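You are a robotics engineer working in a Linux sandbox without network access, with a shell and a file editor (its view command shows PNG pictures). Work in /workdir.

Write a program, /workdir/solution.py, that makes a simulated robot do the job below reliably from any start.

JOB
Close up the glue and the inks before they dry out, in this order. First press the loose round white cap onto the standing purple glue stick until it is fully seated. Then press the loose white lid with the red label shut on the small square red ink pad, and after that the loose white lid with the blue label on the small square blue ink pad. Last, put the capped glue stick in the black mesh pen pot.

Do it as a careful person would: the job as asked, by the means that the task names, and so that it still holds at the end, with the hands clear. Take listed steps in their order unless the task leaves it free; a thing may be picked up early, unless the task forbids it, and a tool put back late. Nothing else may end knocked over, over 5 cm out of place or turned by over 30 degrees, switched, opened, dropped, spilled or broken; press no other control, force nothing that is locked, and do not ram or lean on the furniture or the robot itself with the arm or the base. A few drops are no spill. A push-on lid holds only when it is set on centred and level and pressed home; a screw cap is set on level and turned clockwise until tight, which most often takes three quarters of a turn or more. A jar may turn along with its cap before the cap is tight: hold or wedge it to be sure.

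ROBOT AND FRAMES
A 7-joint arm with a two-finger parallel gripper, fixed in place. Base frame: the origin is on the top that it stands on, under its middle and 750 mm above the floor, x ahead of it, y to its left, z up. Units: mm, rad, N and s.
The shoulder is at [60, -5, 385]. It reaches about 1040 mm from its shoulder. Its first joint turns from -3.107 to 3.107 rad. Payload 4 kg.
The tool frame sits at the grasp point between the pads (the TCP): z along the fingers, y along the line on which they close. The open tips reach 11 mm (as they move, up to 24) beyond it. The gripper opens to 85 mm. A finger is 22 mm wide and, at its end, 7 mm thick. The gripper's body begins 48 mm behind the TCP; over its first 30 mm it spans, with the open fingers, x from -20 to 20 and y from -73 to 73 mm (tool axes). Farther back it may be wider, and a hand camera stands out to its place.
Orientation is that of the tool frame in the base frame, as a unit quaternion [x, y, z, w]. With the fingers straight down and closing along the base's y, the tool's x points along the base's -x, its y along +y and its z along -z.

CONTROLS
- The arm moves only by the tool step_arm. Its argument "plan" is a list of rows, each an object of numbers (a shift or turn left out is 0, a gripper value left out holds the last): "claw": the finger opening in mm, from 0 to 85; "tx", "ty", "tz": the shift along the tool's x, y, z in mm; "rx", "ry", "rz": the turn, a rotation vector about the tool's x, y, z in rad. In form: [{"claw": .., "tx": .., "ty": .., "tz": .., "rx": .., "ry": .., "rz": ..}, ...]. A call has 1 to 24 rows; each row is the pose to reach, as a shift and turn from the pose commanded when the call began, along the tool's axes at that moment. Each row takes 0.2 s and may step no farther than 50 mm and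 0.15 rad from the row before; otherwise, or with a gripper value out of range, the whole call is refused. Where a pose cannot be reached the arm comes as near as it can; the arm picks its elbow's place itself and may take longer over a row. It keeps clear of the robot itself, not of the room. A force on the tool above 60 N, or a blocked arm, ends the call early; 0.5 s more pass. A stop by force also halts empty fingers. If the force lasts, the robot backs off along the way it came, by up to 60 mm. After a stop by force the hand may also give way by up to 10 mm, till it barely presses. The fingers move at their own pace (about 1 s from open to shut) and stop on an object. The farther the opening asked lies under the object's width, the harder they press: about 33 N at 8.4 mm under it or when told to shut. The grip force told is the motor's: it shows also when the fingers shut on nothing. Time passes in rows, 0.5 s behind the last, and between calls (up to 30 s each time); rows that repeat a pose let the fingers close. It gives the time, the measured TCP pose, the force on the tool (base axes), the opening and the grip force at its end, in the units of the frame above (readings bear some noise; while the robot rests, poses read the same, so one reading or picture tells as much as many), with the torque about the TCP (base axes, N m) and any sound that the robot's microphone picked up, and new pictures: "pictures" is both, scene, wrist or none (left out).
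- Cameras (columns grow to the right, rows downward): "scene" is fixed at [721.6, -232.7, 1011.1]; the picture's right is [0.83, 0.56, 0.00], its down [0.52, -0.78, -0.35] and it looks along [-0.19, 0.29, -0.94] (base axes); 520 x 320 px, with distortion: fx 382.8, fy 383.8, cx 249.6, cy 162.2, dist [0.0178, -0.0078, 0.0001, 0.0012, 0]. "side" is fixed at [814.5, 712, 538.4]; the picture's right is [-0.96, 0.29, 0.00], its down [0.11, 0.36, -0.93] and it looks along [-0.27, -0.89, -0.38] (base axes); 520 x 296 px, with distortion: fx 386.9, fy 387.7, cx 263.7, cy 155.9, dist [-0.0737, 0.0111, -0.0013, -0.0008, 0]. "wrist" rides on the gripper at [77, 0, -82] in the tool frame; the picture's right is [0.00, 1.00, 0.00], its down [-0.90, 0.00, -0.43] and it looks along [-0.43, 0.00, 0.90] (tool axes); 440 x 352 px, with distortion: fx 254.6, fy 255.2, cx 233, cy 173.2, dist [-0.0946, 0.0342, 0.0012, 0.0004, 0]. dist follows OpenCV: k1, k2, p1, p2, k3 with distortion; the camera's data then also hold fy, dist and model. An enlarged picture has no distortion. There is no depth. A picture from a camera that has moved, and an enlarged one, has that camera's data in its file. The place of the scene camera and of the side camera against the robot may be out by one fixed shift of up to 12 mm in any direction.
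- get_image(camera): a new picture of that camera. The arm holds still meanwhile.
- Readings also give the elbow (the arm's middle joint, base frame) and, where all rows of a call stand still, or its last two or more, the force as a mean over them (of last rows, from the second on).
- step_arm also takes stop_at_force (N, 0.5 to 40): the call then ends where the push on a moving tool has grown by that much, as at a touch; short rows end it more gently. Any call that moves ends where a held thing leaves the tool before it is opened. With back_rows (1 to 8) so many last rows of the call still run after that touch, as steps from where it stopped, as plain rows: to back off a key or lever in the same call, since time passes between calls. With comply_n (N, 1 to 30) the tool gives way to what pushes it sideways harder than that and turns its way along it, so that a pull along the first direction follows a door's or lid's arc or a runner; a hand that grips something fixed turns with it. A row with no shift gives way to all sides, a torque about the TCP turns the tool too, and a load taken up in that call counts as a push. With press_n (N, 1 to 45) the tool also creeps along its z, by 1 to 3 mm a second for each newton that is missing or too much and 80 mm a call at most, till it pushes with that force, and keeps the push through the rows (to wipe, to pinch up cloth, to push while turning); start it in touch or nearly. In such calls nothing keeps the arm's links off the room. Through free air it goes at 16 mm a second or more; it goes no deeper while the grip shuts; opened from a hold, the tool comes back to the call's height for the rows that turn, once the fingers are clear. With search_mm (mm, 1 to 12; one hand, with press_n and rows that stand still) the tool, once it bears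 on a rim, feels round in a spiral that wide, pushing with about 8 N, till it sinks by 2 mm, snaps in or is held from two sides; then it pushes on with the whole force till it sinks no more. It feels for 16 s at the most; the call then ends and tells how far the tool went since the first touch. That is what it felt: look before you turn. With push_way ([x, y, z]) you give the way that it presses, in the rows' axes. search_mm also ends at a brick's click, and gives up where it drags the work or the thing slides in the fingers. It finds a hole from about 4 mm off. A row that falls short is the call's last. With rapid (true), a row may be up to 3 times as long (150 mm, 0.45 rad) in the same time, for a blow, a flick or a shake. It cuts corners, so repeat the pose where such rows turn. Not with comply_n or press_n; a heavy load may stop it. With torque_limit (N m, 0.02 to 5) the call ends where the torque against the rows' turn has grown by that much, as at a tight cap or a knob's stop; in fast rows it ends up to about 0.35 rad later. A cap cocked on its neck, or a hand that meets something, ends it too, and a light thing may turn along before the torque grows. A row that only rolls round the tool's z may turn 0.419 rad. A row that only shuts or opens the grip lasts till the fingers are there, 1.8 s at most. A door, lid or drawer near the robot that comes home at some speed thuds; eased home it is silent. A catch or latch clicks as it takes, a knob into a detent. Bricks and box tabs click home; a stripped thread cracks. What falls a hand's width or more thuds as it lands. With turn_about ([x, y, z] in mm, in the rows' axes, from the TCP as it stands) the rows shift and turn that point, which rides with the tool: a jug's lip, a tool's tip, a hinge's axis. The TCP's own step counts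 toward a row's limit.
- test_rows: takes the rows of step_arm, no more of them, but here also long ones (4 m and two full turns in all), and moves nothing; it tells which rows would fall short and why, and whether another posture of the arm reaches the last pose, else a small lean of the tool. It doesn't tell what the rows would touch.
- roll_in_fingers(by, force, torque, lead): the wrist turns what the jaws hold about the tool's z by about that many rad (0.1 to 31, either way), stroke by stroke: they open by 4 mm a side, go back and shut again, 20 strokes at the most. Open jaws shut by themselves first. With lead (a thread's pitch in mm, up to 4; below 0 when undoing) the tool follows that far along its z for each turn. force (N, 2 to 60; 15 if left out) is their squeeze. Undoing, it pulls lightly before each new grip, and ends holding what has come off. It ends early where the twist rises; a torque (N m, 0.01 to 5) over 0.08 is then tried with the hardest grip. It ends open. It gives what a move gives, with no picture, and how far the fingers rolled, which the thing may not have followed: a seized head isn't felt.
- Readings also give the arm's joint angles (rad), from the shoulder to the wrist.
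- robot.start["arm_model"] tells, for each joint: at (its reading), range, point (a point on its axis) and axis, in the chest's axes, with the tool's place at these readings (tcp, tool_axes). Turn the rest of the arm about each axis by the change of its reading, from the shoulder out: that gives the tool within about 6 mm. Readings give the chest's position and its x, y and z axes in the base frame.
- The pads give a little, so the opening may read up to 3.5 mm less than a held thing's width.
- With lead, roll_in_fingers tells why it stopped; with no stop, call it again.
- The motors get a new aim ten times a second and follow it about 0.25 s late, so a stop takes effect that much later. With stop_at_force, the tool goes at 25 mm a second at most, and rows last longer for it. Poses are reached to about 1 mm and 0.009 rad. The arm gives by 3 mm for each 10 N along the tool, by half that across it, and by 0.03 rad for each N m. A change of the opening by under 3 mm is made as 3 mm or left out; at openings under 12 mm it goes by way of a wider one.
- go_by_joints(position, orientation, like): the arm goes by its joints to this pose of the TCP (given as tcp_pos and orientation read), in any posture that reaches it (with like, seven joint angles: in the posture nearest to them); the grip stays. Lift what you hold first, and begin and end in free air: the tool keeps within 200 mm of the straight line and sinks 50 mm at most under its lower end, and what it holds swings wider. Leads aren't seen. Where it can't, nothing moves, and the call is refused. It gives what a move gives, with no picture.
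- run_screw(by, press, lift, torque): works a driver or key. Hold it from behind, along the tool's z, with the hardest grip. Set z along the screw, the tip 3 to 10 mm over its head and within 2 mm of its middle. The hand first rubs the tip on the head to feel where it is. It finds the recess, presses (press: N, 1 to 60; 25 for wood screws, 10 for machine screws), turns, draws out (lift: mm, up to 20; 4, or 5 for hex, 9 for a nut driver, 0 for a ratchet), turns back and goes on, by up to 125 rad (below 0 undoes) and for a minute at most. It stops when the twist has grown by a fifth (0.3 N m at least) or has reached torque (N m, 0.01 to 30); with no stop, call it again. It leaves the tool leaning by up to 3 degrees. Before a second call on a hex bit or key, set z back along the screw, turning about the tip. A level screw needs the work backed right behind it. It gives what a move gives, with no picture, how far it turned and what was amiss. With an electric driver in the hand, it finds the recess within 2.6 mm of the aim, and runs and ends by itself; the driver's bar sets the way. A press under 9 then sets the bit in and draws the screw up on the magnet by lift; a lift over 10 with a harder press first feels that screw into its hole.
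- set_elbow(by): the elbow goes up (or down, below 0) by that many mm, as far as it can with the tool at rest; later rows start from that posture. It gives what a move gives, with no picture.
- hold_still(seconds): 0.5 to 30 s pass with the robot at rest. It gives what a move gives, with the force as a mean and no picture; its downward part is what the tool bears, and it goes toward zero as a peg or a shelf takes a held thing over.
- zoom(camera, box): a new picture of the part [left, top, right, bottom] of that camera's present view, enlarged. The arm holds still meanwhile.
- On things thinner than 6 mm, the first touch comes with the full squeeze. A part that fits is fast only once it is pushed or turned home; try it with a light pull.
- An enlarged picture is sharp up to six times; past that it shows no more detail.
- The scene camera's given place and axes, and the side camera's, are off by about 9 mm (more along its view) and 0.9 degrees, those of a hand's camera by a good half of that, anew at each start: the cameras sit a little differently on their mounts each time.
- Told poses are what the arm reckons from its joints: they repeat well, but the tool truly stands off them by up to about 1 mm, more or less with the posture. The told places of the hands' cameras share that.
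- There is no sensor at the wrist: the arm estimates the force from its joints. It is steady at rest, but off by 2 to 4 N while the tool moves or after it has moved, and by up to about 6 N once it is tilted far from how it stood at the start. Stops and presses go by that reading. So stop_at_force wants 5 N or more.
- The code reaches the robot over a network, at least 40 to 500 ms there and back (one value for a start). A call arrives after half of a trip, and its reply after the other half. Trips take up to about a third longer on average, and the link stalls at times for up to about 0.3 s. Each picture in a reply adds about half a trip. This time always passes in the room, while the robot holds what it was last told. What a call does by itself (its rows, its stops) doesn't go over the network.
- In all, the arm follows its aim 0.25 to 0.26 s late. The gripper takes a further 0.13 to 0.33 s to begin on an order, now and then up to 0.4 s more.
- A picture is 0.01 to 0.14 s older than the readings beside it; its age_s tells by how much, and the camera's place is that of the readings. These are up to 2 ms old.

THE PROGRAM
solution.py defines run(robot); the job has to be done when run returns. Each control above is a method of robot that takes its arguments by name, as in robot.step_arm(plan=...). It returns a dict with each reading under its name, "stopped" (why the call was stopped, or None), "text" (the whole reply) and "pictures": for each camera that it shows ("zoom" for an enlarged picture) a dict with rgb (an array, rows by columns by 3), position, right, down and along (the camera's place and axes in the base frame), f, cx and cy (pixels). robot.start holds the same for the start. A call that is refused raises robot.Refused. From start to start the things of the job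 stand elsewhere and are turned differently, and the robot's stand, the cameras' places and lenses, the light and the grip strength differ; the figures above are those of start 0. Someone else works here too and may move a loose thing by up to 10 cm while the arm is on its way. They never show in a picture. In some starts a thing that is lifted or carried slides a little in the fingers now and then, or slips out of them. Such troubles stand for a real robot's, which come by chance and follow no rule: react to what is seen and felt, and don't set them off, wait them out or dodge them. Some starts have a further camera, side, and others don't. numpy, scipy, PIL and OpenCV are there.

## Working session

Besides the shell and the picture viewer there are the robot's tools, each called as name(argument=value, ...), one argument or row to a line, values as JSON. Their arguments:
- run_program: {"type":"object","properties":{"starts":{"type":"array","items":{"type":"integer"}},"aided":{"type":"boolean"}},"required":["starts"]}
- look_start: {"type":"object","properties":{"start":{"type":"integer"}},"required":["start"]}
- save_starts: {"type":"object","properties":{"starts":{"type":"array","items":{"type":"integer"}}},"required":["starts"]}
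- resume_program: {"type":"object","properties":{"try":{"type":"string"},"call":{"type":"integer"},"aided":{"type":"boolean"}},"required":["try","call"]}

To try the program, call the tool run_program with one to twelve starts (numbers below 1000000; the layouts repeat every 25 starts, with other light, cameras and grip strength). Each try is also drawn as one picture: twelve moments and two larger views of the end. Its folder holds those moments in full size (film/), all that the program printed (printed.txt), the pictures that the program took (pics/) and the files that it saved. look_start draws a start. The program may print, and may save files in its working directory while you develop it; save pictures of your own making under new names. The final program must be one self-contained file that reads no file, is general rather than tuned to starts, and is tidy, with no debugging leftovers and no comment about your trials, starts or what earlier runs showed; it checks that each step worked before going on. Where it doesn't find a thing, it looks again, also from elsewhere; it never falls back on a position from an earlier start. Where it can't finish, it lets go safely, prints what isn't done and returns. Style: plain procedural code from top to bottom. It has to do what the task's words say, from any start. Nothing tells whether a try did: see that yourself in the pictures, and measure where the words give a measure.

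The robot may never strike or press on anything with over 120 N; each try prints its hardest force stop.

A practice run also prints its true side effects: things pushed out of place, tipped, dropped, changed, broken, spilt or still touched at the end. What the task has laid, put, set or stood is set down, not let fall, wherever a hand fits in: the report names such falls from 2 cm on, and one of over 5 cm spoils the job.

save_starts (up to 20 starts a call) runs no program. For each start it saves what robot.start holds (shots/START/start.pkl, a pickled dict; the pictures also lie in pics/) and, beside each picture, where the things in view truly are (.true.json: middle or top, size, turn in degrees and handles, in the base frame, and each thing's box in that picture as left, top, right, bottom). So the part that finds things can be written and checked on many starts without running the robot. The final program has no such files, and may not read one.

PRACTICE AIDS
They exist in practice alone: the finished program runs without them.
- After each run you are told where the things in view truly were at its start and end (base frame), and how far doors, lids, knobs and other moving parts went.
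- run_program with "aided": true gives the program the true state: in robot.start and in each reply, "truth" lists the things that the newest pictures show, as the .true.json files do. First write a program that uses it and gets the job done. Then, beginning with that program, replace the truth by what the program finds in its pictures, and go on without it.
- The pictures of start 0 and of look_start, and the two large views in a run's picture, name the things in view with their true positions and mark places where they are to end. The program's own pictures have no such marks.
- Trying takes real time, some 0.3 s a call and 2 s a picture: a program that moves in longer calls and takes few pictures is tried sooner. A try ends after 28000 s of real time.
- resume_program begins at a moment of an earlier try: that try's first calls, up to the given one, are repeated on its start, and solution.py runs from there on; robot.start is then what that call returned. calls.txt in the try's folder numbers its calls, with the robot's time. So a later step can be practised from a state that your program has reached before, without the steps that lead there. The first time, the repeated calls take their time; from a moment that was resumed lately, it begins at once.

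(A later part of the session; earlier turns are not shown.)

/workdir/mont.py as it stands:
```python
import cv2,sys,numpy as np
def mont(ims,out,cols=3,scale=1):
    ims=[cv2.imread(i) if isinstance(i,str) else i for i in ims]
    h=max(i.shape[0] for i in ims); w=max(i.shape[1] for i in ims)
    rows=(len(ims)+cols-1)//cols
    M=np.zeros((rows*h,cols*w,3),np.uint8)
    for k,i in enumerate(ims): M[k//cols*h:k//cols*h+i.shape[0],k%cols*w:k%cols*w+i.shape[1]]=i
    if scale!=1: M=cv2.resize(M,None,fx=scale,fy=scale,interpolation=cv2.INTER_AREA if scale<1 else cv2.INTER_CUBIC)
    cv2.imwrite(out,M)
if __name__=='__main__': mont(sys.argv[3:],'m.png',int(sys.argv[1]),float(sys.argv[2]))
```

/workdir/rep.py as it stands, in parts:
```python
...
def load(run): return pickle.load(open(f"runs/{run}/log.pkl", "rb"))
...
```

View /workdir/runs/036_start77/film.png

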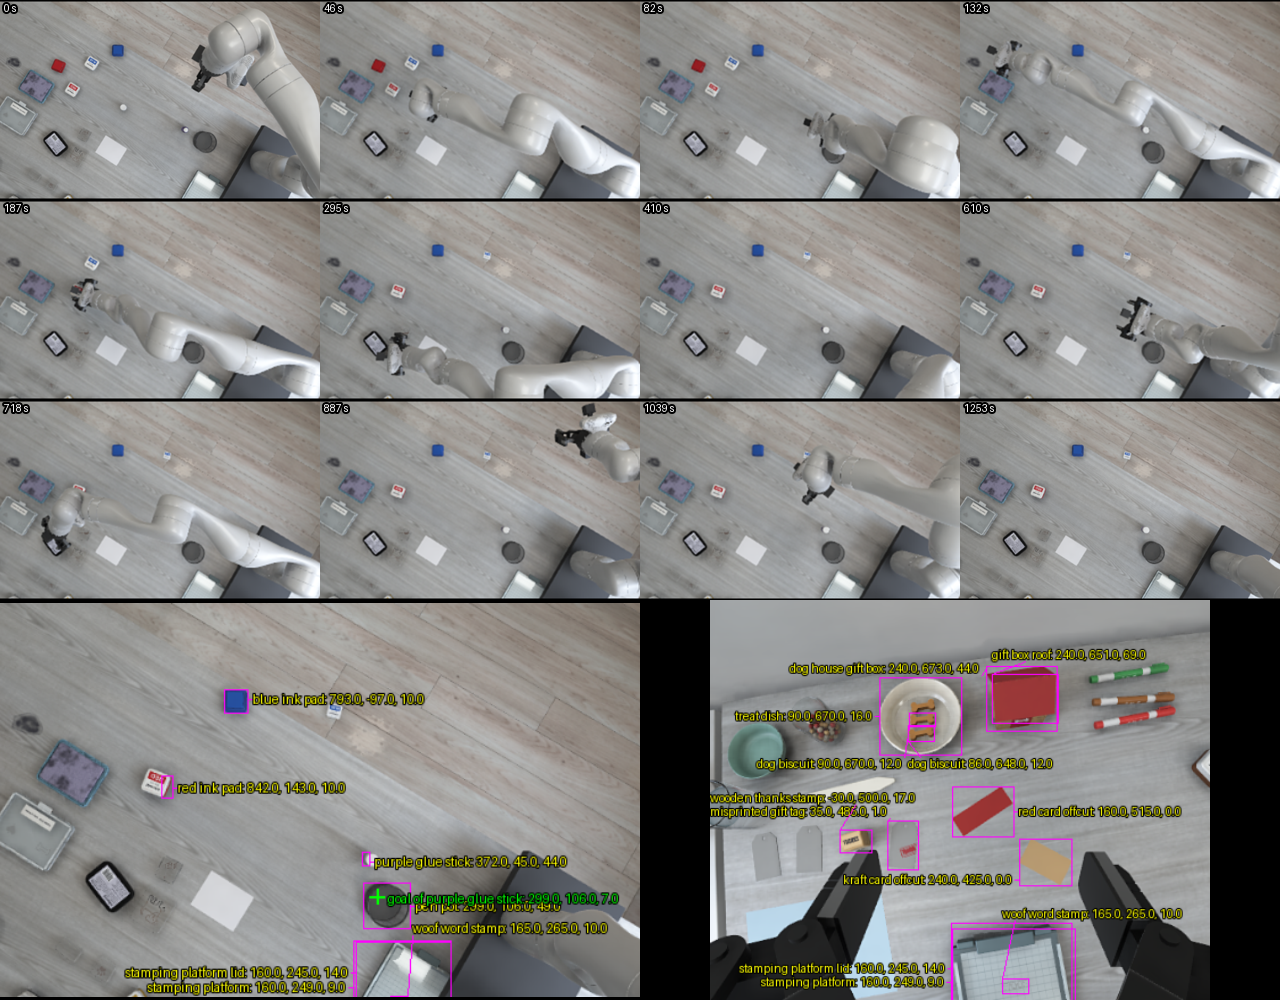

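```bash
cd /workdir && sed -n '/^close cap/,/^close red/p' runs/036_start77/out.txt | grep -v "rec \|fit cap" | cut -c1-150 | head -70; grep -n "fit pot" runs/036_start77/out.txt | cut -c1-100 | head -12
```

```text
close cap
  visit stick
    #69 fit stick W 0.78 c0.90 [371.7  45.8   0.1] up1.00 yaw-0
    #70 fit stick W 0.81 c0.90 [371.7  45.8   0.3] up1.00 yaw0
   -> visit True
  visit cap
   -> visit True
  take cap [639.5 101.   30.9] up-1.00 yaw10 swing[ 0. -0.] twist-0 w25
    step {'stop_at_force': 7} [639.2 100.2  30.4] F [ 2.  -1.4  0.9]  
   -> take True 24.8
  set_on_base 
    aim_at_base 
      #78 fit stick W 0.81 c0.89 [371.6  45.5   0.3] up1.00 yaw0
      #79 fit stick W 0.85 c0.89 [371.6  45.5   0.3] up1.00 yaw0
      #80 fit stick W 0.87 c0.90 [371.6  45.6   0.5] up1.00 yaw0
      grip True [ 0.39  0.02 -1.18] [ 0.1  0.1 -0. ] 24.8
     -> aim_at_base [370.4  45.4  98.5] up-1.00 yaw10 swing[ 0. -0.] twist-2
    DROP cap [373.4  45.7 120. ] up-1.00 yaw10 swing[ 0. -1.] twist-2
    set_aside 
   -> set_on_base False
  visit cap
   -> visit True
  take cap [388.5  45.3 107.4] up-0.85 yaw14 swing[  5. -31.] twist-4 w25
    step {'stop_at_force': 7} [389.2  44.9 107.4] F [1.3 0.6 2.4]  
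   -> take True 24.8
  set_on_base 
    aim_at_base 
      #119 fit stick W 0.78 c0.86 [371.4  45.7   0.4] up1.00 yaw0
      #120 fit stick W 0.82 c0.86 [371.4  45.7   0.4] up1.00 yaw0
      #121 fit stick W 0.85 c0.87 [371.4  45.7   0.6] up1.00 yaw0
      grip True [-0.59 -0.11  0.46] [ 0.4  0.4 -0. ] 24.8
     -> aim_at_base [371.5  45.9 100.5] up-1.00 yaw10 swing[-1. -0.] twist-2
    line_up [-0.42 -0.57  0.8 ]
     -> line_up [-0.32  0.03  0.  ]
    step {'stop_at_force': 7} [371.8  45.7 101.6] F [ 1.5 -1.3  1.1]  stopped in row 12: the force on the tool changed by as much as was asked; the co
    let_go 
   -> set_on_base True
  press_home cap
    line_up [ 0.06 -0.48 -1.03]
     -> line_up [ 0.06 -0.48 -1.03]
    step {'stop_at_force': 7} [370.9  45.3 122.1] F [ 0.8 -1.1  1.2]  stopped in row 3: the force on the tool changed by as much as was asked; the com
    step {} [371.3  45.4 121.6] F [-0.9 -1.3 15.6]  
    step {} [371.4  45.2 121.4] F [-1.6 -0.8 23.4]  
    step {} [370.9  45.5 120.3] F [-2.1 -1.2 29.4] heard: snap 
    step {} [371.   45.5 120.2] F [-2.6 -1.3 34.7] heard: snap 
   -> press_home True
 -> close True
close red lid
5:  #4 fit pot F 0.43 c0.51 [270.4  52.4   0. ] up1.00 yaw0
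21:    #43 fit pot W 0.57 c0.61 [279.2  45.3   0.5] up1.00 yaw0
```

```bash
cd /workdir && python3 - <<'EOF'
from rep import *
L=load("036_start77")
for k,e in enumerate(L[:175]):
    if e["kind"]=="rec" and e["name"]=="pot" and e["result"]:
        f,s=e["result"][0]; print(k,f[:3,3],round(s,2))
EOF
grep -n "" runs/036_start77/out.txt | sed -n '/close cap/,/close red/p' | grep -v "fit\|rec " | cut -c1-80 | head -40;  awk '$1>=75 && $1<=190' runs/036_start77/joints.txt | cut -c1-110 | head -60; ls runs/036_start77/film
```

```text
0 [997.08 226.96  -0.01] 0.25
1 [740.53 393.66   0.  ] 0.26
2 [ 339.34 -220.18    0.  ] 0.24
3 [270.84  52.21   0.06] 0.72
5 [270.26  52.62  -0.02] 0.43
42 [280.14  45.9    0.17] 0.67
44 [279.35  45.53   0.25] 0.47
64 [281.65  46.56  -0.05] 0.22
67 [279.53  45.95   0.32] 0.44
84 [277.73  45.72  -0.04] 0.45
48:close cap
49:  visit stick
53:   -> visit True
54:  visit cap
58:   -> visit True
59:  take cap [639.5 101.   30.9] up-1.00 yaw10 swing[ 0. -0.] twist-0 w25
62:    step {'stop_at_force': 7} [639.2 100.2  30.4] F [ 2.  -1.4  0.9]  
63:   -> take True 24.8
64:  set_on_base 
65:    aim_at_base 
71:      grip True [ 0.39  0.02 -1.18] [ 0.1  0.1 -0. ] 24.8
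72:     -> aim_at_base [370.4  45.4  98.5] up-1.00 yaw10 swing[ 0. -0.] twist-2
73:    DROP cap [373.4  45.7 120. ] up-1.00 yaw10 swing[ 0. -1.] twist-2
74:    set_aside 
75:   -> set_on_base False
76:  visit cap
108:   -> visit True
109:  take cap [388.5  45.3 107.4] up-0.85 yaw14 swing[  5. -31.] twist-4 w25
113:    step {'stop_at_force': 7} [389.2  44.9 107.4] F [1.3 0.6 2.4]  
114:   -> take True 24.8
115:  set_on_base 
116:    aim_at_base 
122:      grip True [-0.59 -0.11  0.46] [ 0.4  0.4 -0. ] 24.8
123:     -> aim_at_base [371.5  45.9 100.5] up-1.00 yaw10 swing[-1. -0.] twist-2
124:    line_up [-0.42 -0.57  0.8 ]
125:     -> line_up [-0.32  0.03  0.  ]
126:    step {'stop_at_force': 7} [371.8  45.7 101.6] F [ 1.5 -1.3  1.1]  stoppe
127:    let_go 
128:   -> set_on_base True
129:  press_home cap
142:    line_up [ 0.06 -0.48 -1.03]
143:     -> line_up [ 0.06 -0.48 -1.03]
144:    step {'stop_at_force': 7} [370.9  45.3 122.1] F [ 0.8 -1.1  1.2]  stoppe
145:    step {} [371.3  45.4 121.6] F [-0.9 -1.3 15.6]  
146:    step {} [371.4  45.2 121.4] F [-1.6 -0.8 23.4]  
147:    step {} [370.9  45.5 120.3] F [-2.1 -1.2 29.4] heard: snap 
148:    step {} [371.   45.5 120.2] F [-2.6 -1.3 34.7] heard: snap 
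152:   -> press_home True
153: -> close True
154:close red lid
76 [372.9  46.3 143.5] swing[ 0. -1.] twist-2 [ 0.07  0.53 -0.09  2.26  0.13  0.36 -0.09] | [ 0.14  0.53  0.  
76 [396.2  45.8 206.2] swing[-0. -5.] twist-1 [ 0.01  0.45 -0.16  2.06  0.1   0.73 -0.1 ] | [0.14 0.44 0.   2.
109 [412.7  44.4 145.1] swing[  5. -31.] twist-5 [-0.04  0.89 -0.18  1.6   0.06  1.22  0.05] | [ 0.07  0.87  0
112 [407.7  44.8 138.1] swing[  5. -31.] twist-5 [-0.03  0.89 -0.18  1.62  0.07  1.19  0.06] | [ 0.08  0.88  0
112 [389.2  44.9 107.4] swing[  5. -31.] twist-5 [-0.03  0.93 -0.17  1.69  0.07  1.09  0.05] | [ 0.08  0.92  0
116 [348.   41.5 135.2] swing[-0.  0.] twist-2 [ 0.08  0.53 -0.08  2.36  0.16  0.26 -0.12] | [0.14 0.53 0.   2
119 [371.5  45.5 128.6] swing[0. 0.] twist-2 [ 0.08  0.57 -0.08  2.29  0.16  0.29 -0.12] | [ 0.15  0.57  0.   
123 [371.1  45.3 117.8] swing[-1. -0.] twist-2 [ 0.11  0.6  -0.05  2.29  0.17  0.26 -0.14] | [ 0.16  0.6   0. 
124 [371.6  46.7 116.7] swing[-1. -0.] twist-2 [ 0.12  0.61 -0.05  2.29  0.17  0.26 -0.14] | [ 0.16  0.61  0. 
124 [371.9  46.1 116.8] swing[-1. -0.] twist-2 [ 0.12  0.61 -0.05  2.29  0.17  0.26 -0.14] | [ 0.16  0.61  0. 
124 [371.1  45.6 117. ] swing[-1. -0.] twist-2 [ 0.12  0.61 -0.05  2.29  0.17  0.26 -0.14] | [ 0.16  0.6   0. 
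124 [371.2  45.9 117. ] swing[-1. -0.] twist-2 [ 0.12  0.61 -0.05  2.29  0.16  0.26 -0.14] | [ 0.16  0.6   0. 
125 [371.8  45.7 101.6] swing[-1. -0.] twist-2 [ 0.13  0.65 -0.04  2.29  0.17  0.2  -0.14] | [ 0.16  0.65  0. 
127 [372.3  46.7 146.5] swing[-1. -0.] twist-2 [ 0.09  0.52 -0.08  2.27  0.15  0.36 -0.12] | [ 0.16  0.52  0. 
141 [370.5  45.4 145.4] swing[-0. -0.] twist-0 [ 0.08  0.52 -0.09  2.27  0.13  0.36 -0.13] | [ 0.15  0.52  0. 
141 [371.   44.8 131.6] swing[ 0. -0.] twist-0 [ 0.08  0.56 -0.08  2.29  0.14  0.3  -0.13] | [ 0.14  0.56  0. 
143 [370.9  45.3 122.1] swing[0. 0.] twist-0 [ 0.09  0.59 -0.07  2.29  0.14  0.26 -0.13] | [ 0.14  0.59  0.   
144 [371.   45.3 121.9] swing[0. 0.] twist-0 [ 0.09  0.59 -0.07  2.29  0.14  0.26 -0.13] | [ 0.14  0.59  0.   
144 [371.3  45.4 121.6] swing[0. 0.] twist-0 [ 0.09  0.59 -0.07  2.29  0.14  0.26 -0.13] | [ 0.14  0.59  0.   
145 [371.4  45.2 121.4] swing[0. 0.] twist-0 [ 0.09  0.59 -0.07  2.29  0.14  0.26 -0.13] | [ 0.14  0.59  0.   
146 [370.9  45.5 120.3] swing[0. 0.] twist-0 [ 0.09  0.59 -0.07  2.29  0.14  0.25 -0.13] | [ 0.14  0.59  0.   
147 [371.   45.5 120.2] swing[-0.  0.] twist-0 [ 0.09  0.59 -0.07  2.29  0.14  0.25 -0.13] | [0.15 0.59 0.   2
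148 [370.9  44.8 137.9] swing[0. 0.] twist-0 [ 0.07  0.54 -0.08  2.28  0.13  0.32 -0.12] | [ 0.14  0.54  0.   
148 [371.2  45.2 182.8] swing[-0.  0.] twist-0 [ 0.05  0.41 -0.12  2.25  0.11  0.48 -0.1 ] | [0.14 0.41 0.   2
155 [857.6  81.2 158.3] swing[ 0. 40.] twist-0 [ 0.08  1.04 -0.04  1.23  0.12  0.18 -0.09] | [ 0.1   1.04  0. 
160 [752.5 126.7 156.9] swing[ 0. 40.] twist-0 [ 0.18  0.88  0.01  1.65  0.11 -0.09 -0.11] | [ 0.18  0.88  0. 
165 [830.1 151.  135.3] swing[-9. 44.] twist11 [ 0.43  1.07  0.3   1.38 -0.12 -0.03 -0.27] | [ 0.27  1.06  0. 
165 [830.3 151.7  54.4] swing[-9. 44.] twist11 [ 0.42  1.22  0.29  1.34 -0.13 -0.15 -0.28] | [ 0.27  1.21  0. 
167 [836.3 151.   47.5] swing[-8. 44.] twist11 [ 0.41  1.25  0.29  1.31 -0.13 -0.14 -0.28] | [ 0.26  1.23  0. 
167 [861.7 151.2  21.9] swing[-8. 44.] twist10 [ 0.39  1.33  0.29  1.16 -0.14 -0.09 -0.28] | [ 0.25  1.32  0. 
171 [909.2  85.9  55.4] swing[ 2. 45.] twist-3 [ 0.04  1.32 -0.1   1.01  0.15  0.04 -0.02] | [ 0.08  1.32  0. 
173 [968.8  95.1  50.2] swing[ 3. 45.] twist-3 [ 0.04  1.5  -0.17  0.58  0.16  0.28  0.04] | [ 0.09  1.49  0. 
177 [990.   99.   45.8] swing[ 2. 45.] twist-3 [ 0.06  1.62 -0.2   0.29  0.15  0.46  0.09] | [ 0.09  1.61  0. 
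181 [989.9  98.7 135.7] swing[ 3. 45.] twist-3 [ 0.05  1.43 -0.19  0.43  0.15  0.5   0.06] | [ 0.09  1.43  0. 
181 [880.4  84.4 158.4] swing[ 0. 40.] twist-0 [ 0.05  1.09 -0.1   1.11  0.23  0.25 -0.17] | [ 0.1   1.09  0. 
00_0s.png
01_46s.png
02_82s.png
03_132s.png
04_187s.png
05_295s.png
06_410s.png
07_610s.png
08_718s.png
09_887s.png
10_1039s.png
11_1253s.png
```

```bash
cd /workdir && sh build.sh && wc -l solution.py && awk 'length>120{print FILENAME": "FNR": "length}' solution.py; python3 -m pyflakes solution.py 2>&1 | head; grep -n "#" solution.py | grep -v "# ----"; grep -n "open(\|pickle\|truth\|say(" solution.py; python3 - <<'EOF'
import ast,re
s=open("solution.py").read(); t=ast.parse(s)
names=[n.name for n in t.body if isinstance(n,ast.FunctionDef)]+[x.id for n in t.body if isinstance(n,ast.Assign) for tg in n.targets for x in ast.walk(tg) if isinstance(x,ast.Name)]
print([n for n in names if len(re.findall(r"\b"+n+r"\b",s))<2])
EOF
diff src_v5/e_task.py src/e_task.py
```

```text
1520 solution.py
python3.13: No module named pyflakes
79:# A shape is a stack of rounded squares (half width, corner radius, height) over its foot.
80:# A hollow is the same, from its mouth inward.
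136:# What each loose thing goes on or in; the height of its foot when it is home and just before
137:# it enters the fit; and how closely it has to be centred there.
734:# Compared with a cap in the grip, the stick's neck looks this much too far toward the hand camera's side.
1003:# The hand's lean as it takes a fallen thing, and by how much that changes before it sets it down.
1006:# Where the leaning hand does not fit into a far pot, it lets go this much nearer and higher.
1390:    # Far out the arm is soft and counts as blocked if it leans in longer, so more force comes in short strokes.
['run']
6c6
< PLAIN_LIFTS = np.radians([(0, 0), (20, 0), (40, 0)])
---
> PLAIN_LIFTS = np.radians([(0, 0), (20, 0), (40, 0), (50, 0)])
104,111c104,111
<     for heading in headings:
<         for lean, swing in ways:
<             axes = hand_axes(heading, lean)
<             quarter = hand_axes(heading, lean + swing) @ inverse(axes)
<             landed = resting(name, quarter @ frame)
<             if swing and landed[2, 2] < frame[2, 2] + 0.5:
<                 continue
<             tool = shift(*carry_points(frame, kind.hold * UP)) @ axes @ shift(z=8 - fingertip(kind.width))
---
>     for heading, (lean, swing) in product(headings, ways):
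>         axes = hand_axes(heading, lean)
>         quarter = hand_axes(heading, lean + swing) @ inverse(axes)
>         landed = resting(name, quarter @ frame)
>         if swing and landed[2, 2] < frame[2, 2] + 0.5:
>             continue
>         for hold in [kind.hold] if swing else np.arange(kind.hold, 0, -30):
>             tool = shift(*carry_points(frame, hold * UP)) @ axes @ shift(z=8 - fingertip(kind.width))
123a124,125
>     if job.pot_belongs is not None:
>         spots = [spot for spot in spots if np.linalg.norm(spot - job.pot_belongs[:2, 3]) > 120]
152c154,157
<     frame = measure(job, name, planned) if travel(job, tool @ shift(z=-45), width + 14) else None
---
>     arrived = travel(job, tool @ shift(z=-45), width + 14)
>     frame = measure(job, name, planned) if arrived else None
>     if arrived and frame is None:
>         job.not_there.append((name, planned))
242a248,265
> def clear_round(job, name, ends):
>     """Move a tall thing, other than this one, away from these places. Tells whether it tried."""
>     def distance(spot):
>         return min(cdist([spot], ends).min(), 220)
> 
>     tall = [other for other in ("stick", "capped stick", "pot") if other in job.places and other != name]
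>     for other in sorted(tall, key=lambda other: distance(job.places[other][:2, 3])):
>         if 5 < distance(job.places[other][:2, 3]) < 220 and locate(job, other) and is_upright(job.places[other]):
>             place = job.places[other]
>             options = [(np.linalg.norm(spot - place[:2, 3]) - 10 * distance(spot), spot)
>                        for spot in free_spots(job, other) if distance(spot) > distance(place[:2, 3])]
>             if relocate(job, other, [spot for _, spot in cheapest_first(options)]):
>                 if other == "pot" and job.pot_belongs is None:
>                     job.pot_belongs = place
>                 return True
>     return False
> 
> 
245c268
<     ends = np.array([job.places[name][:2, 3], job.places[HOME[name].base][:2, 3]])
---
>     frame, base = job.places[name], job.places[HOME[name].base]
248c271
<         places = {**job.places, name: shift(*spot) @ turn(z=yaw_of(job.places[name]))}
---
>         places = {**job.places, name: shift(*spot) @ turn(z=yaw_of(frame))}
250a274
>     ends = np.array([frame[:2, 3], base[:2, 3]])
252,262c276,277
<     if relocate(job, name, filter(serves, spots[:6])):
<         return
<     tall = [other for other in ("capped stick", "pot") if other in job.places and other not in (name, HOME[name].base)]
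<     for other in sorted(tall, key=lambda other: cdist([job.places[other][:2, 3]], ends).min()):
<         if locate(job, other) and is_upright(job.places[other]):
<             place = job.places[other]
<             options = [(np.linalg.norm(spot - place[:2, 3]) - 10 * min(cdist([spot], ends).min(), 220), spot)
<                        for spot in free_spots(job, other)]
<             if relocate(job, other, [spot for _, spot in cheapest_first(options)]):
<                 job.borrowed.setdefault(other, place)
<                 return
---
>     if not (relocate(job, name, filter(serves, spots[:6])) or (frame[2, 2] < 0.99 and turn_over(job, name))):
>         clear_round(job, name, ends if upright_grasps(job, name) else ends[:1])
266c281
<     """Return the pot to its place if it was moved out of the way. Tells whether it stands there."""
---
>     """Return the pot to its place if it was moved out of the way."""
268,269c283,284
<         if "pot" not in job.borrowed:
<             return True
---
>         if job.pot_belongs is None:
>             return
272,274c287,289
<         if apart(job.places["pot"], job.borrowed["pot"]) < 15:
<             del job.borrowed["pot"]
<         elif not relocate(job, "pot", [job.borrowed["pot"][:2, 3]]):
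---
>         if apart(job.places["pot"], job.pot_belongs) < 15:
>             job.pot_belongs = None
>         elif not relocate(job, "pot", [job.pot_belongs[:2, 3]]):
276c291
<     return False
---
>     print("The pot is not back in its place.")
418c433
<         if not turn_over(job, name):
---
>         if not (turn_over(job, name) or clear_round(job, name, [middle(name, job.places[name])[:2]])):
456a472
>         put_pot_back(job)
479,480c495
<         if not put_pot_back(job):
<             print("The pot is not back in its place.")
---
>         put_pot_back(job)
493c508,509
<     job = SimpleNamespace(robot=robot, places={}, spots=[], borrowed={}, failed=[], tumbled=set(), held=None, sounds="")
---
>     job = SimpleNamespace(robot=robot, places={}, spots=[], failed=[], not_there=[], tumbled=set(),
>                           pot_belongs=None, held=None, sounds="")
```

run_program(
  starts=[64,78,80,102],
)

```text
start 64: the program ran to its end; ended at 283 s after 193 calls; force stops 0; side effects: none; picture: runs/037_start64/film.png
truly, at the start (base frame, mm): purple glue stick middle [340.0, 227.0, 44.0], turned 166.0 degrees; red ink pad middle [712.0, 170.0, 10.0], turned 13.0 degrees; blue ink pad middle [914.0, -90.0, 10.0], turned 42.0 degrees; pen pot middle [331.0, 113.0, 49.0], turned -40.0 degrees
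truly, at the end (base frame, mm): purple glue stick middle [331.0, 112.0, 48.0], turned 151.0 degrees; red ink pad middle [712.0, 170.0, 10.0], turned 14.0 degrees; blue ink pad middle [916.0, -90.0, 10.0], turned 43.0 degrees; pen pot middle [331.0, 113.0, 49.0], turned -40.0 degrees; purple glue stick cap middle [331.0, 112.0, 87.0], turned 14.0 degrees; stamping platform lid middle [160.0, 245.0, 14.0], turned to -0.3 degrees (shut 0.0, open 180.0); woof word stamp middle [165.0, 265.0, 10.0], turned 180.0 degrees; stamping platform middle [160.0, 249.0, 9.0], turned 0.0 degrees; white card scrap middle [589.0, 283.0, 0.0], its own corners [[535.0, 241.0, 0.0], [643.0, 241.0, 0.0], [644.0, 325.0, 0.0], [536.0, 325.0, 0.0]], 100% lying open; kraft card offcut middle [240.0, 425.0, 0.0], its own corners [[200.0, 431.0, 0.0], [255.0, 388.0, 0.0], [280.0, 419.0, 0.0], [225.0, 462.0, 0.0]], 100% lying open; red ink pad lid middle [712.0, 170.0, 18.0], turned 13.0 degrees
truly, parts that move: stamping platform lid turns from 0 (shut) to 180 (open) degrees: -0.3 at the start, -0.3 to -0.3 on the way, -0.3 at the end; stamp case lid turns from 0 (shut) to 178 (open) degrees: -0 at the start, -0 to -0 on the way, -0 at the end
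The job is done.

start 78: the program ran to its end; ended at 377 s after 311 calls; force stops 0; side effects: none; picture: runs/037_start78/film.png
truly, at the start (base frame, mm): purple glue stick middle [787.0, 84.0, 44.0], turned -33.0 degrees; red ink pad middle [437.0, 40.0, 10.0], turned -168.0 degrees; blue ink pad middle [563.0, 108.0, 10.0], turned 103.0 degrees; pen pot middle [798.0, -384.0, 49.0], turned 129.0 degrees; small acrylic block middle [480.0, -286.0, 12.0], turned -175.0 degrees; dog stamp middle [498.0, -372.0, 19.0], turned 180.0 degrees; black ink pad middle [396.0, -380.0, 11.0], turned 161.0 degrees; large acrylic block middle [497.0, -373.0, 9.0], turned 0.0 degrees; black ink pad lid middle [396.0, -380.0, 6.0], turned 161.0 degrees; red ink pad lid middle [330.0, -150.0, 6.0], turned 180.0 degrees; purple glue stick cap middle [560.0, -100.0, 15.0], turned 180.0 degrees; white card scrap middle [610.0, -283.0, 0.0], its own corners [[665.0, -242.0, 0.0], [557.0, -241.0, 0.0], [556.0, -325.0, 0.0], [664.0, -326.0, 0.0]], 100% lying open; stamp scrubbing pad middle [190.0, -220.0, 7.0], turned 180.0 degrees; stamp case lid middle [185.0, -369.0, 16.0], turned to -0.0 degrees (shut 0.0, open 178.0); paw stamp middle [475.0, -533.0, 19.0], turned 180.0 degrees
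truly, at the end (base frame, mm): purple glue stick middle [796.0, -385.0, 48.0], turned -63.0 degrees; red ink pad middle [436.0, 39.0, 10.0], turned -167.0 degrees; blue ink pad middle [563.0, 107.0, 10.0], turned 101.0 degrees; pen pot middle [798.0, -384.0, 49.0], turned 129.0 degrees; purple glue stick cap middle [796.0, -385.0, 87.0], turned -164.0 degrees; white card scrap middle [610.0, -283.0, 0.0], its own corners [[665.0, -242.0, 0.0], [557.0, -241.0, 0.0], [556.0, -325.0, 0.0], [664.0, -326.0, 0.0]], 100% lying open; brown ink pad lid middle [662.0, -522.0, 18.0], turned -147.0 degrees; dog stamp middle [498.0, -372.0, 19.0], turned 180.0 degrees; brown ink pad middle [662.0, -522.0, 10.0], turned -147.0 degrees; large acrylic block middle [497.0, -373.0, 9.0], turned 0.0 degrees; small acrylic block middle [480.0, -286.0, 12.0], turned -175.0 degrees; gold ink pad lid middle [572.0, -556.0, 18.0], turned 159.0 degrees; gold ink pad middle [572.0, -556.0, 10.0], turned 159.0 degrees; kraft card offcut middle [960.0, -425.0, 0.0], its own corners [[1000.0, -431.0, 0.0], [945.0, -388.0, 0.0], [920.0, -420.0, 0.0], [975.0, -463.0, 0.0]], 100% lying open; paw stamp middle [475.0, -533.0, 19.0], turned 180.0 degrees; square acrylic block middle [475.0, -532.0, 9.0], turned 0.0 degrees
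truly, parts that move: stamp case lid turns from 0 (shut) to 178 (open) degrees: -0 at the start, -0 to -0 on the way, -0 at the end; stamping platform lid turns from 0 (shut) to 180 (open) degrees: -0.3 at the start, -0.3 to -0.3 on the way, -0.3 at the end; gift box roof turns from 0 (shut) to 200 (open) degrees: -0 at the start, -0 to -0 on the way, -0 at the end
The cap has slipped out of the fingers.
The job is done.

start 80: the program ran to its end; ended at 240 s after 206 calls; force stops 0; side effects: none; picture: runs/037_start80/film.png
truly, at the start (base frame, mm): purple glue stick middle [864.0, 92.0, 44.0], turned 4.0 degrees; red ink pad middle [571.0, -182.0, 10.0], turned -70.0 degrees; blue ink pad middle [568.0, -79.0, 10.0], turned -114.0 degrees; pen pot middle [820.0, 20.0, 49.0], turned -1.0 degrees; red ink pad lid middle [430.0, -150.0, 6.0], turned -180.0 degrees; blue ink pad lid middle [440.0, -10.0, 6.0], turned -180.0 degrees; stamp scrubbing pad middle [290.0, -220.0, 7.0], turned -180.0 degrees; small acrylic block middle [580.0, -286.0, 12.0], turned -175.0 degrees
truly, at the end (base frame, mm): purple glue stick middle [821.0, 21.0, 48.0], turned -11.0 degrees; red ink pad middle [572.0, -181.0, 10.0], turned -70.0 degrees; blue ink pad middle [568.0, -78.0, 10.0], turned -114.0 degrees; pen pot middle [820.0, 20.0, 49.0], turned -1.0 degrees; purple glue stick cap middle [821.0, 21.0, 87.0], turned -162.0 degrees; blue ink pad lid middle [568.0, -78.0, 18.0], turned 156.0 degrees; red ink pad lid middle [572.0, -181.0, 18.0], turned -159.0 degrees; white card scrap middle [711.0, -283.0, 0.0], its own corners [[765.0, -241.0, 0.0], [657.0, -241.0, 0.0], [656.0, -325.0, 0.0], [764.0, -325.0, 0.0]], 100% lying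 open; small acrylic block middle [580.0, -286.0, 12.0], turned -175.0 degrees; dog stamp middle [599.0, -372.0, 19.0], turned -180.0 degrees
truly, parts that move: stamp case lid turns from 0 (shut) to 178 (open) degrees: -0 at the start, -0 to -0 on the way, -0 at the end; stamping platform lid turns from 0 (shut) to 180 (open) degrees: -0.3 at the start, -0.3 to -0.3 on the way, -0.3 at the end
The job is done.

start 102: the program ran to its end; ended at 209 s after 178 calls; force stops 0; side effects: none; picture: runs/037_start102/film.png
truly, at the start (base frame, mm): purple glue stick middle [372.0, 45.0, 44.0], turned -101.0 degrees; red ink pad middle [977.0, 95.0, 10.0], turned -171.0 degrees; blue ink pad middle [793.0, -97.0, 10.0], turned 120.0 degrees; pen pot middle [280.0, 45.0, 49.0], turned -40.0 degrees; woof word stamp middle [165.0, 265.0, 10.0], turned 180.0 degrees; stamping platform lid middle [160.0, 245.0, 14.0], turned to -0.3 degrees (shut 0.0, open 180.0); kraft card offcut middle [240.0, 425.0, 0.0], its own corners [[200.0, 431.0, 0.0], [255.0, 388.0, 0.0], [280.0, 419.0, 0.0], [225.0, 462.0, 0.0]], 100% lying open; stamping platform middle [160.0, 249.0, 9.0], turned 0.0 degrees; red card offcut middle [160.0, 515.0, 0.0], its own corners [[125.0, 482.0, 0.0], [208.0, 519.0, 0.0], [195.0, 548.0, 0.0], [112.0, 511.0, 0.0]], 100% lying open; gift box roof middle [240.0, 651.0, 69.0], turned to -0.0 degrees (shut 0.0, open 200.0)
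truly, at the end (base frame, mm): purple glue stick middle [278.0, 46.0, 48.0], turned -101.0 degrees; red ink pad middle [977.0, 95.0, 10.0], turned -172.0 degrees; blue ink pad middle [794.0, -98.0, 10.0], turned 120.0 degrees; pen pot middle [280.0, 45.0, 49.0], turned -40.0 degrees; purple glue stick cap middle [278.0, 46.0, 87.0], turned 0.0 degrees; stamping platform lid middle [160.0, 245.0, 14.0], turned to -0.3 degrees (shut 0.0, open 180.0); stamping platform middle [160.0, 249.0, 9.0], turned 0.0 degrees; woof word stamp middle [165.0, 265.0, 10.0], turned 180.0 degrees; white card scrap middle [589.0, 283.0, 0.0], its own corners [[535.0, 241.0, 0.0], [643.0, 241.0, 0.0], [644.0, 325.0, 0.0], [536.0, 325.0, 0.0]], 100% lying open; kraft card offcut middle [240.0, 425.0, 0.0], its own corners [[200.0, 431.0, 0.0], [255.0, 388.0, 0.0], [280.0, 419.0, 0.0], [225.0, 462.0, 0.0]], 100% lying open
truly, parts that move: stamping platform lid turns from 0 (shut) to 180 (open) degrees: -0.3 at the start, -0.3 to -0.3 on the way, -0.3 at the end; gift box roof turns from 0 (shut) to 200 (open) degrees: -0 at the start, -0 to -0 on the way, -0 at the end; stamp case lid turns from 0 (shut) to 178 (open) degrees: -0 at the start, -0 to -0 on the way, -0 at the end
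The job is done.
```

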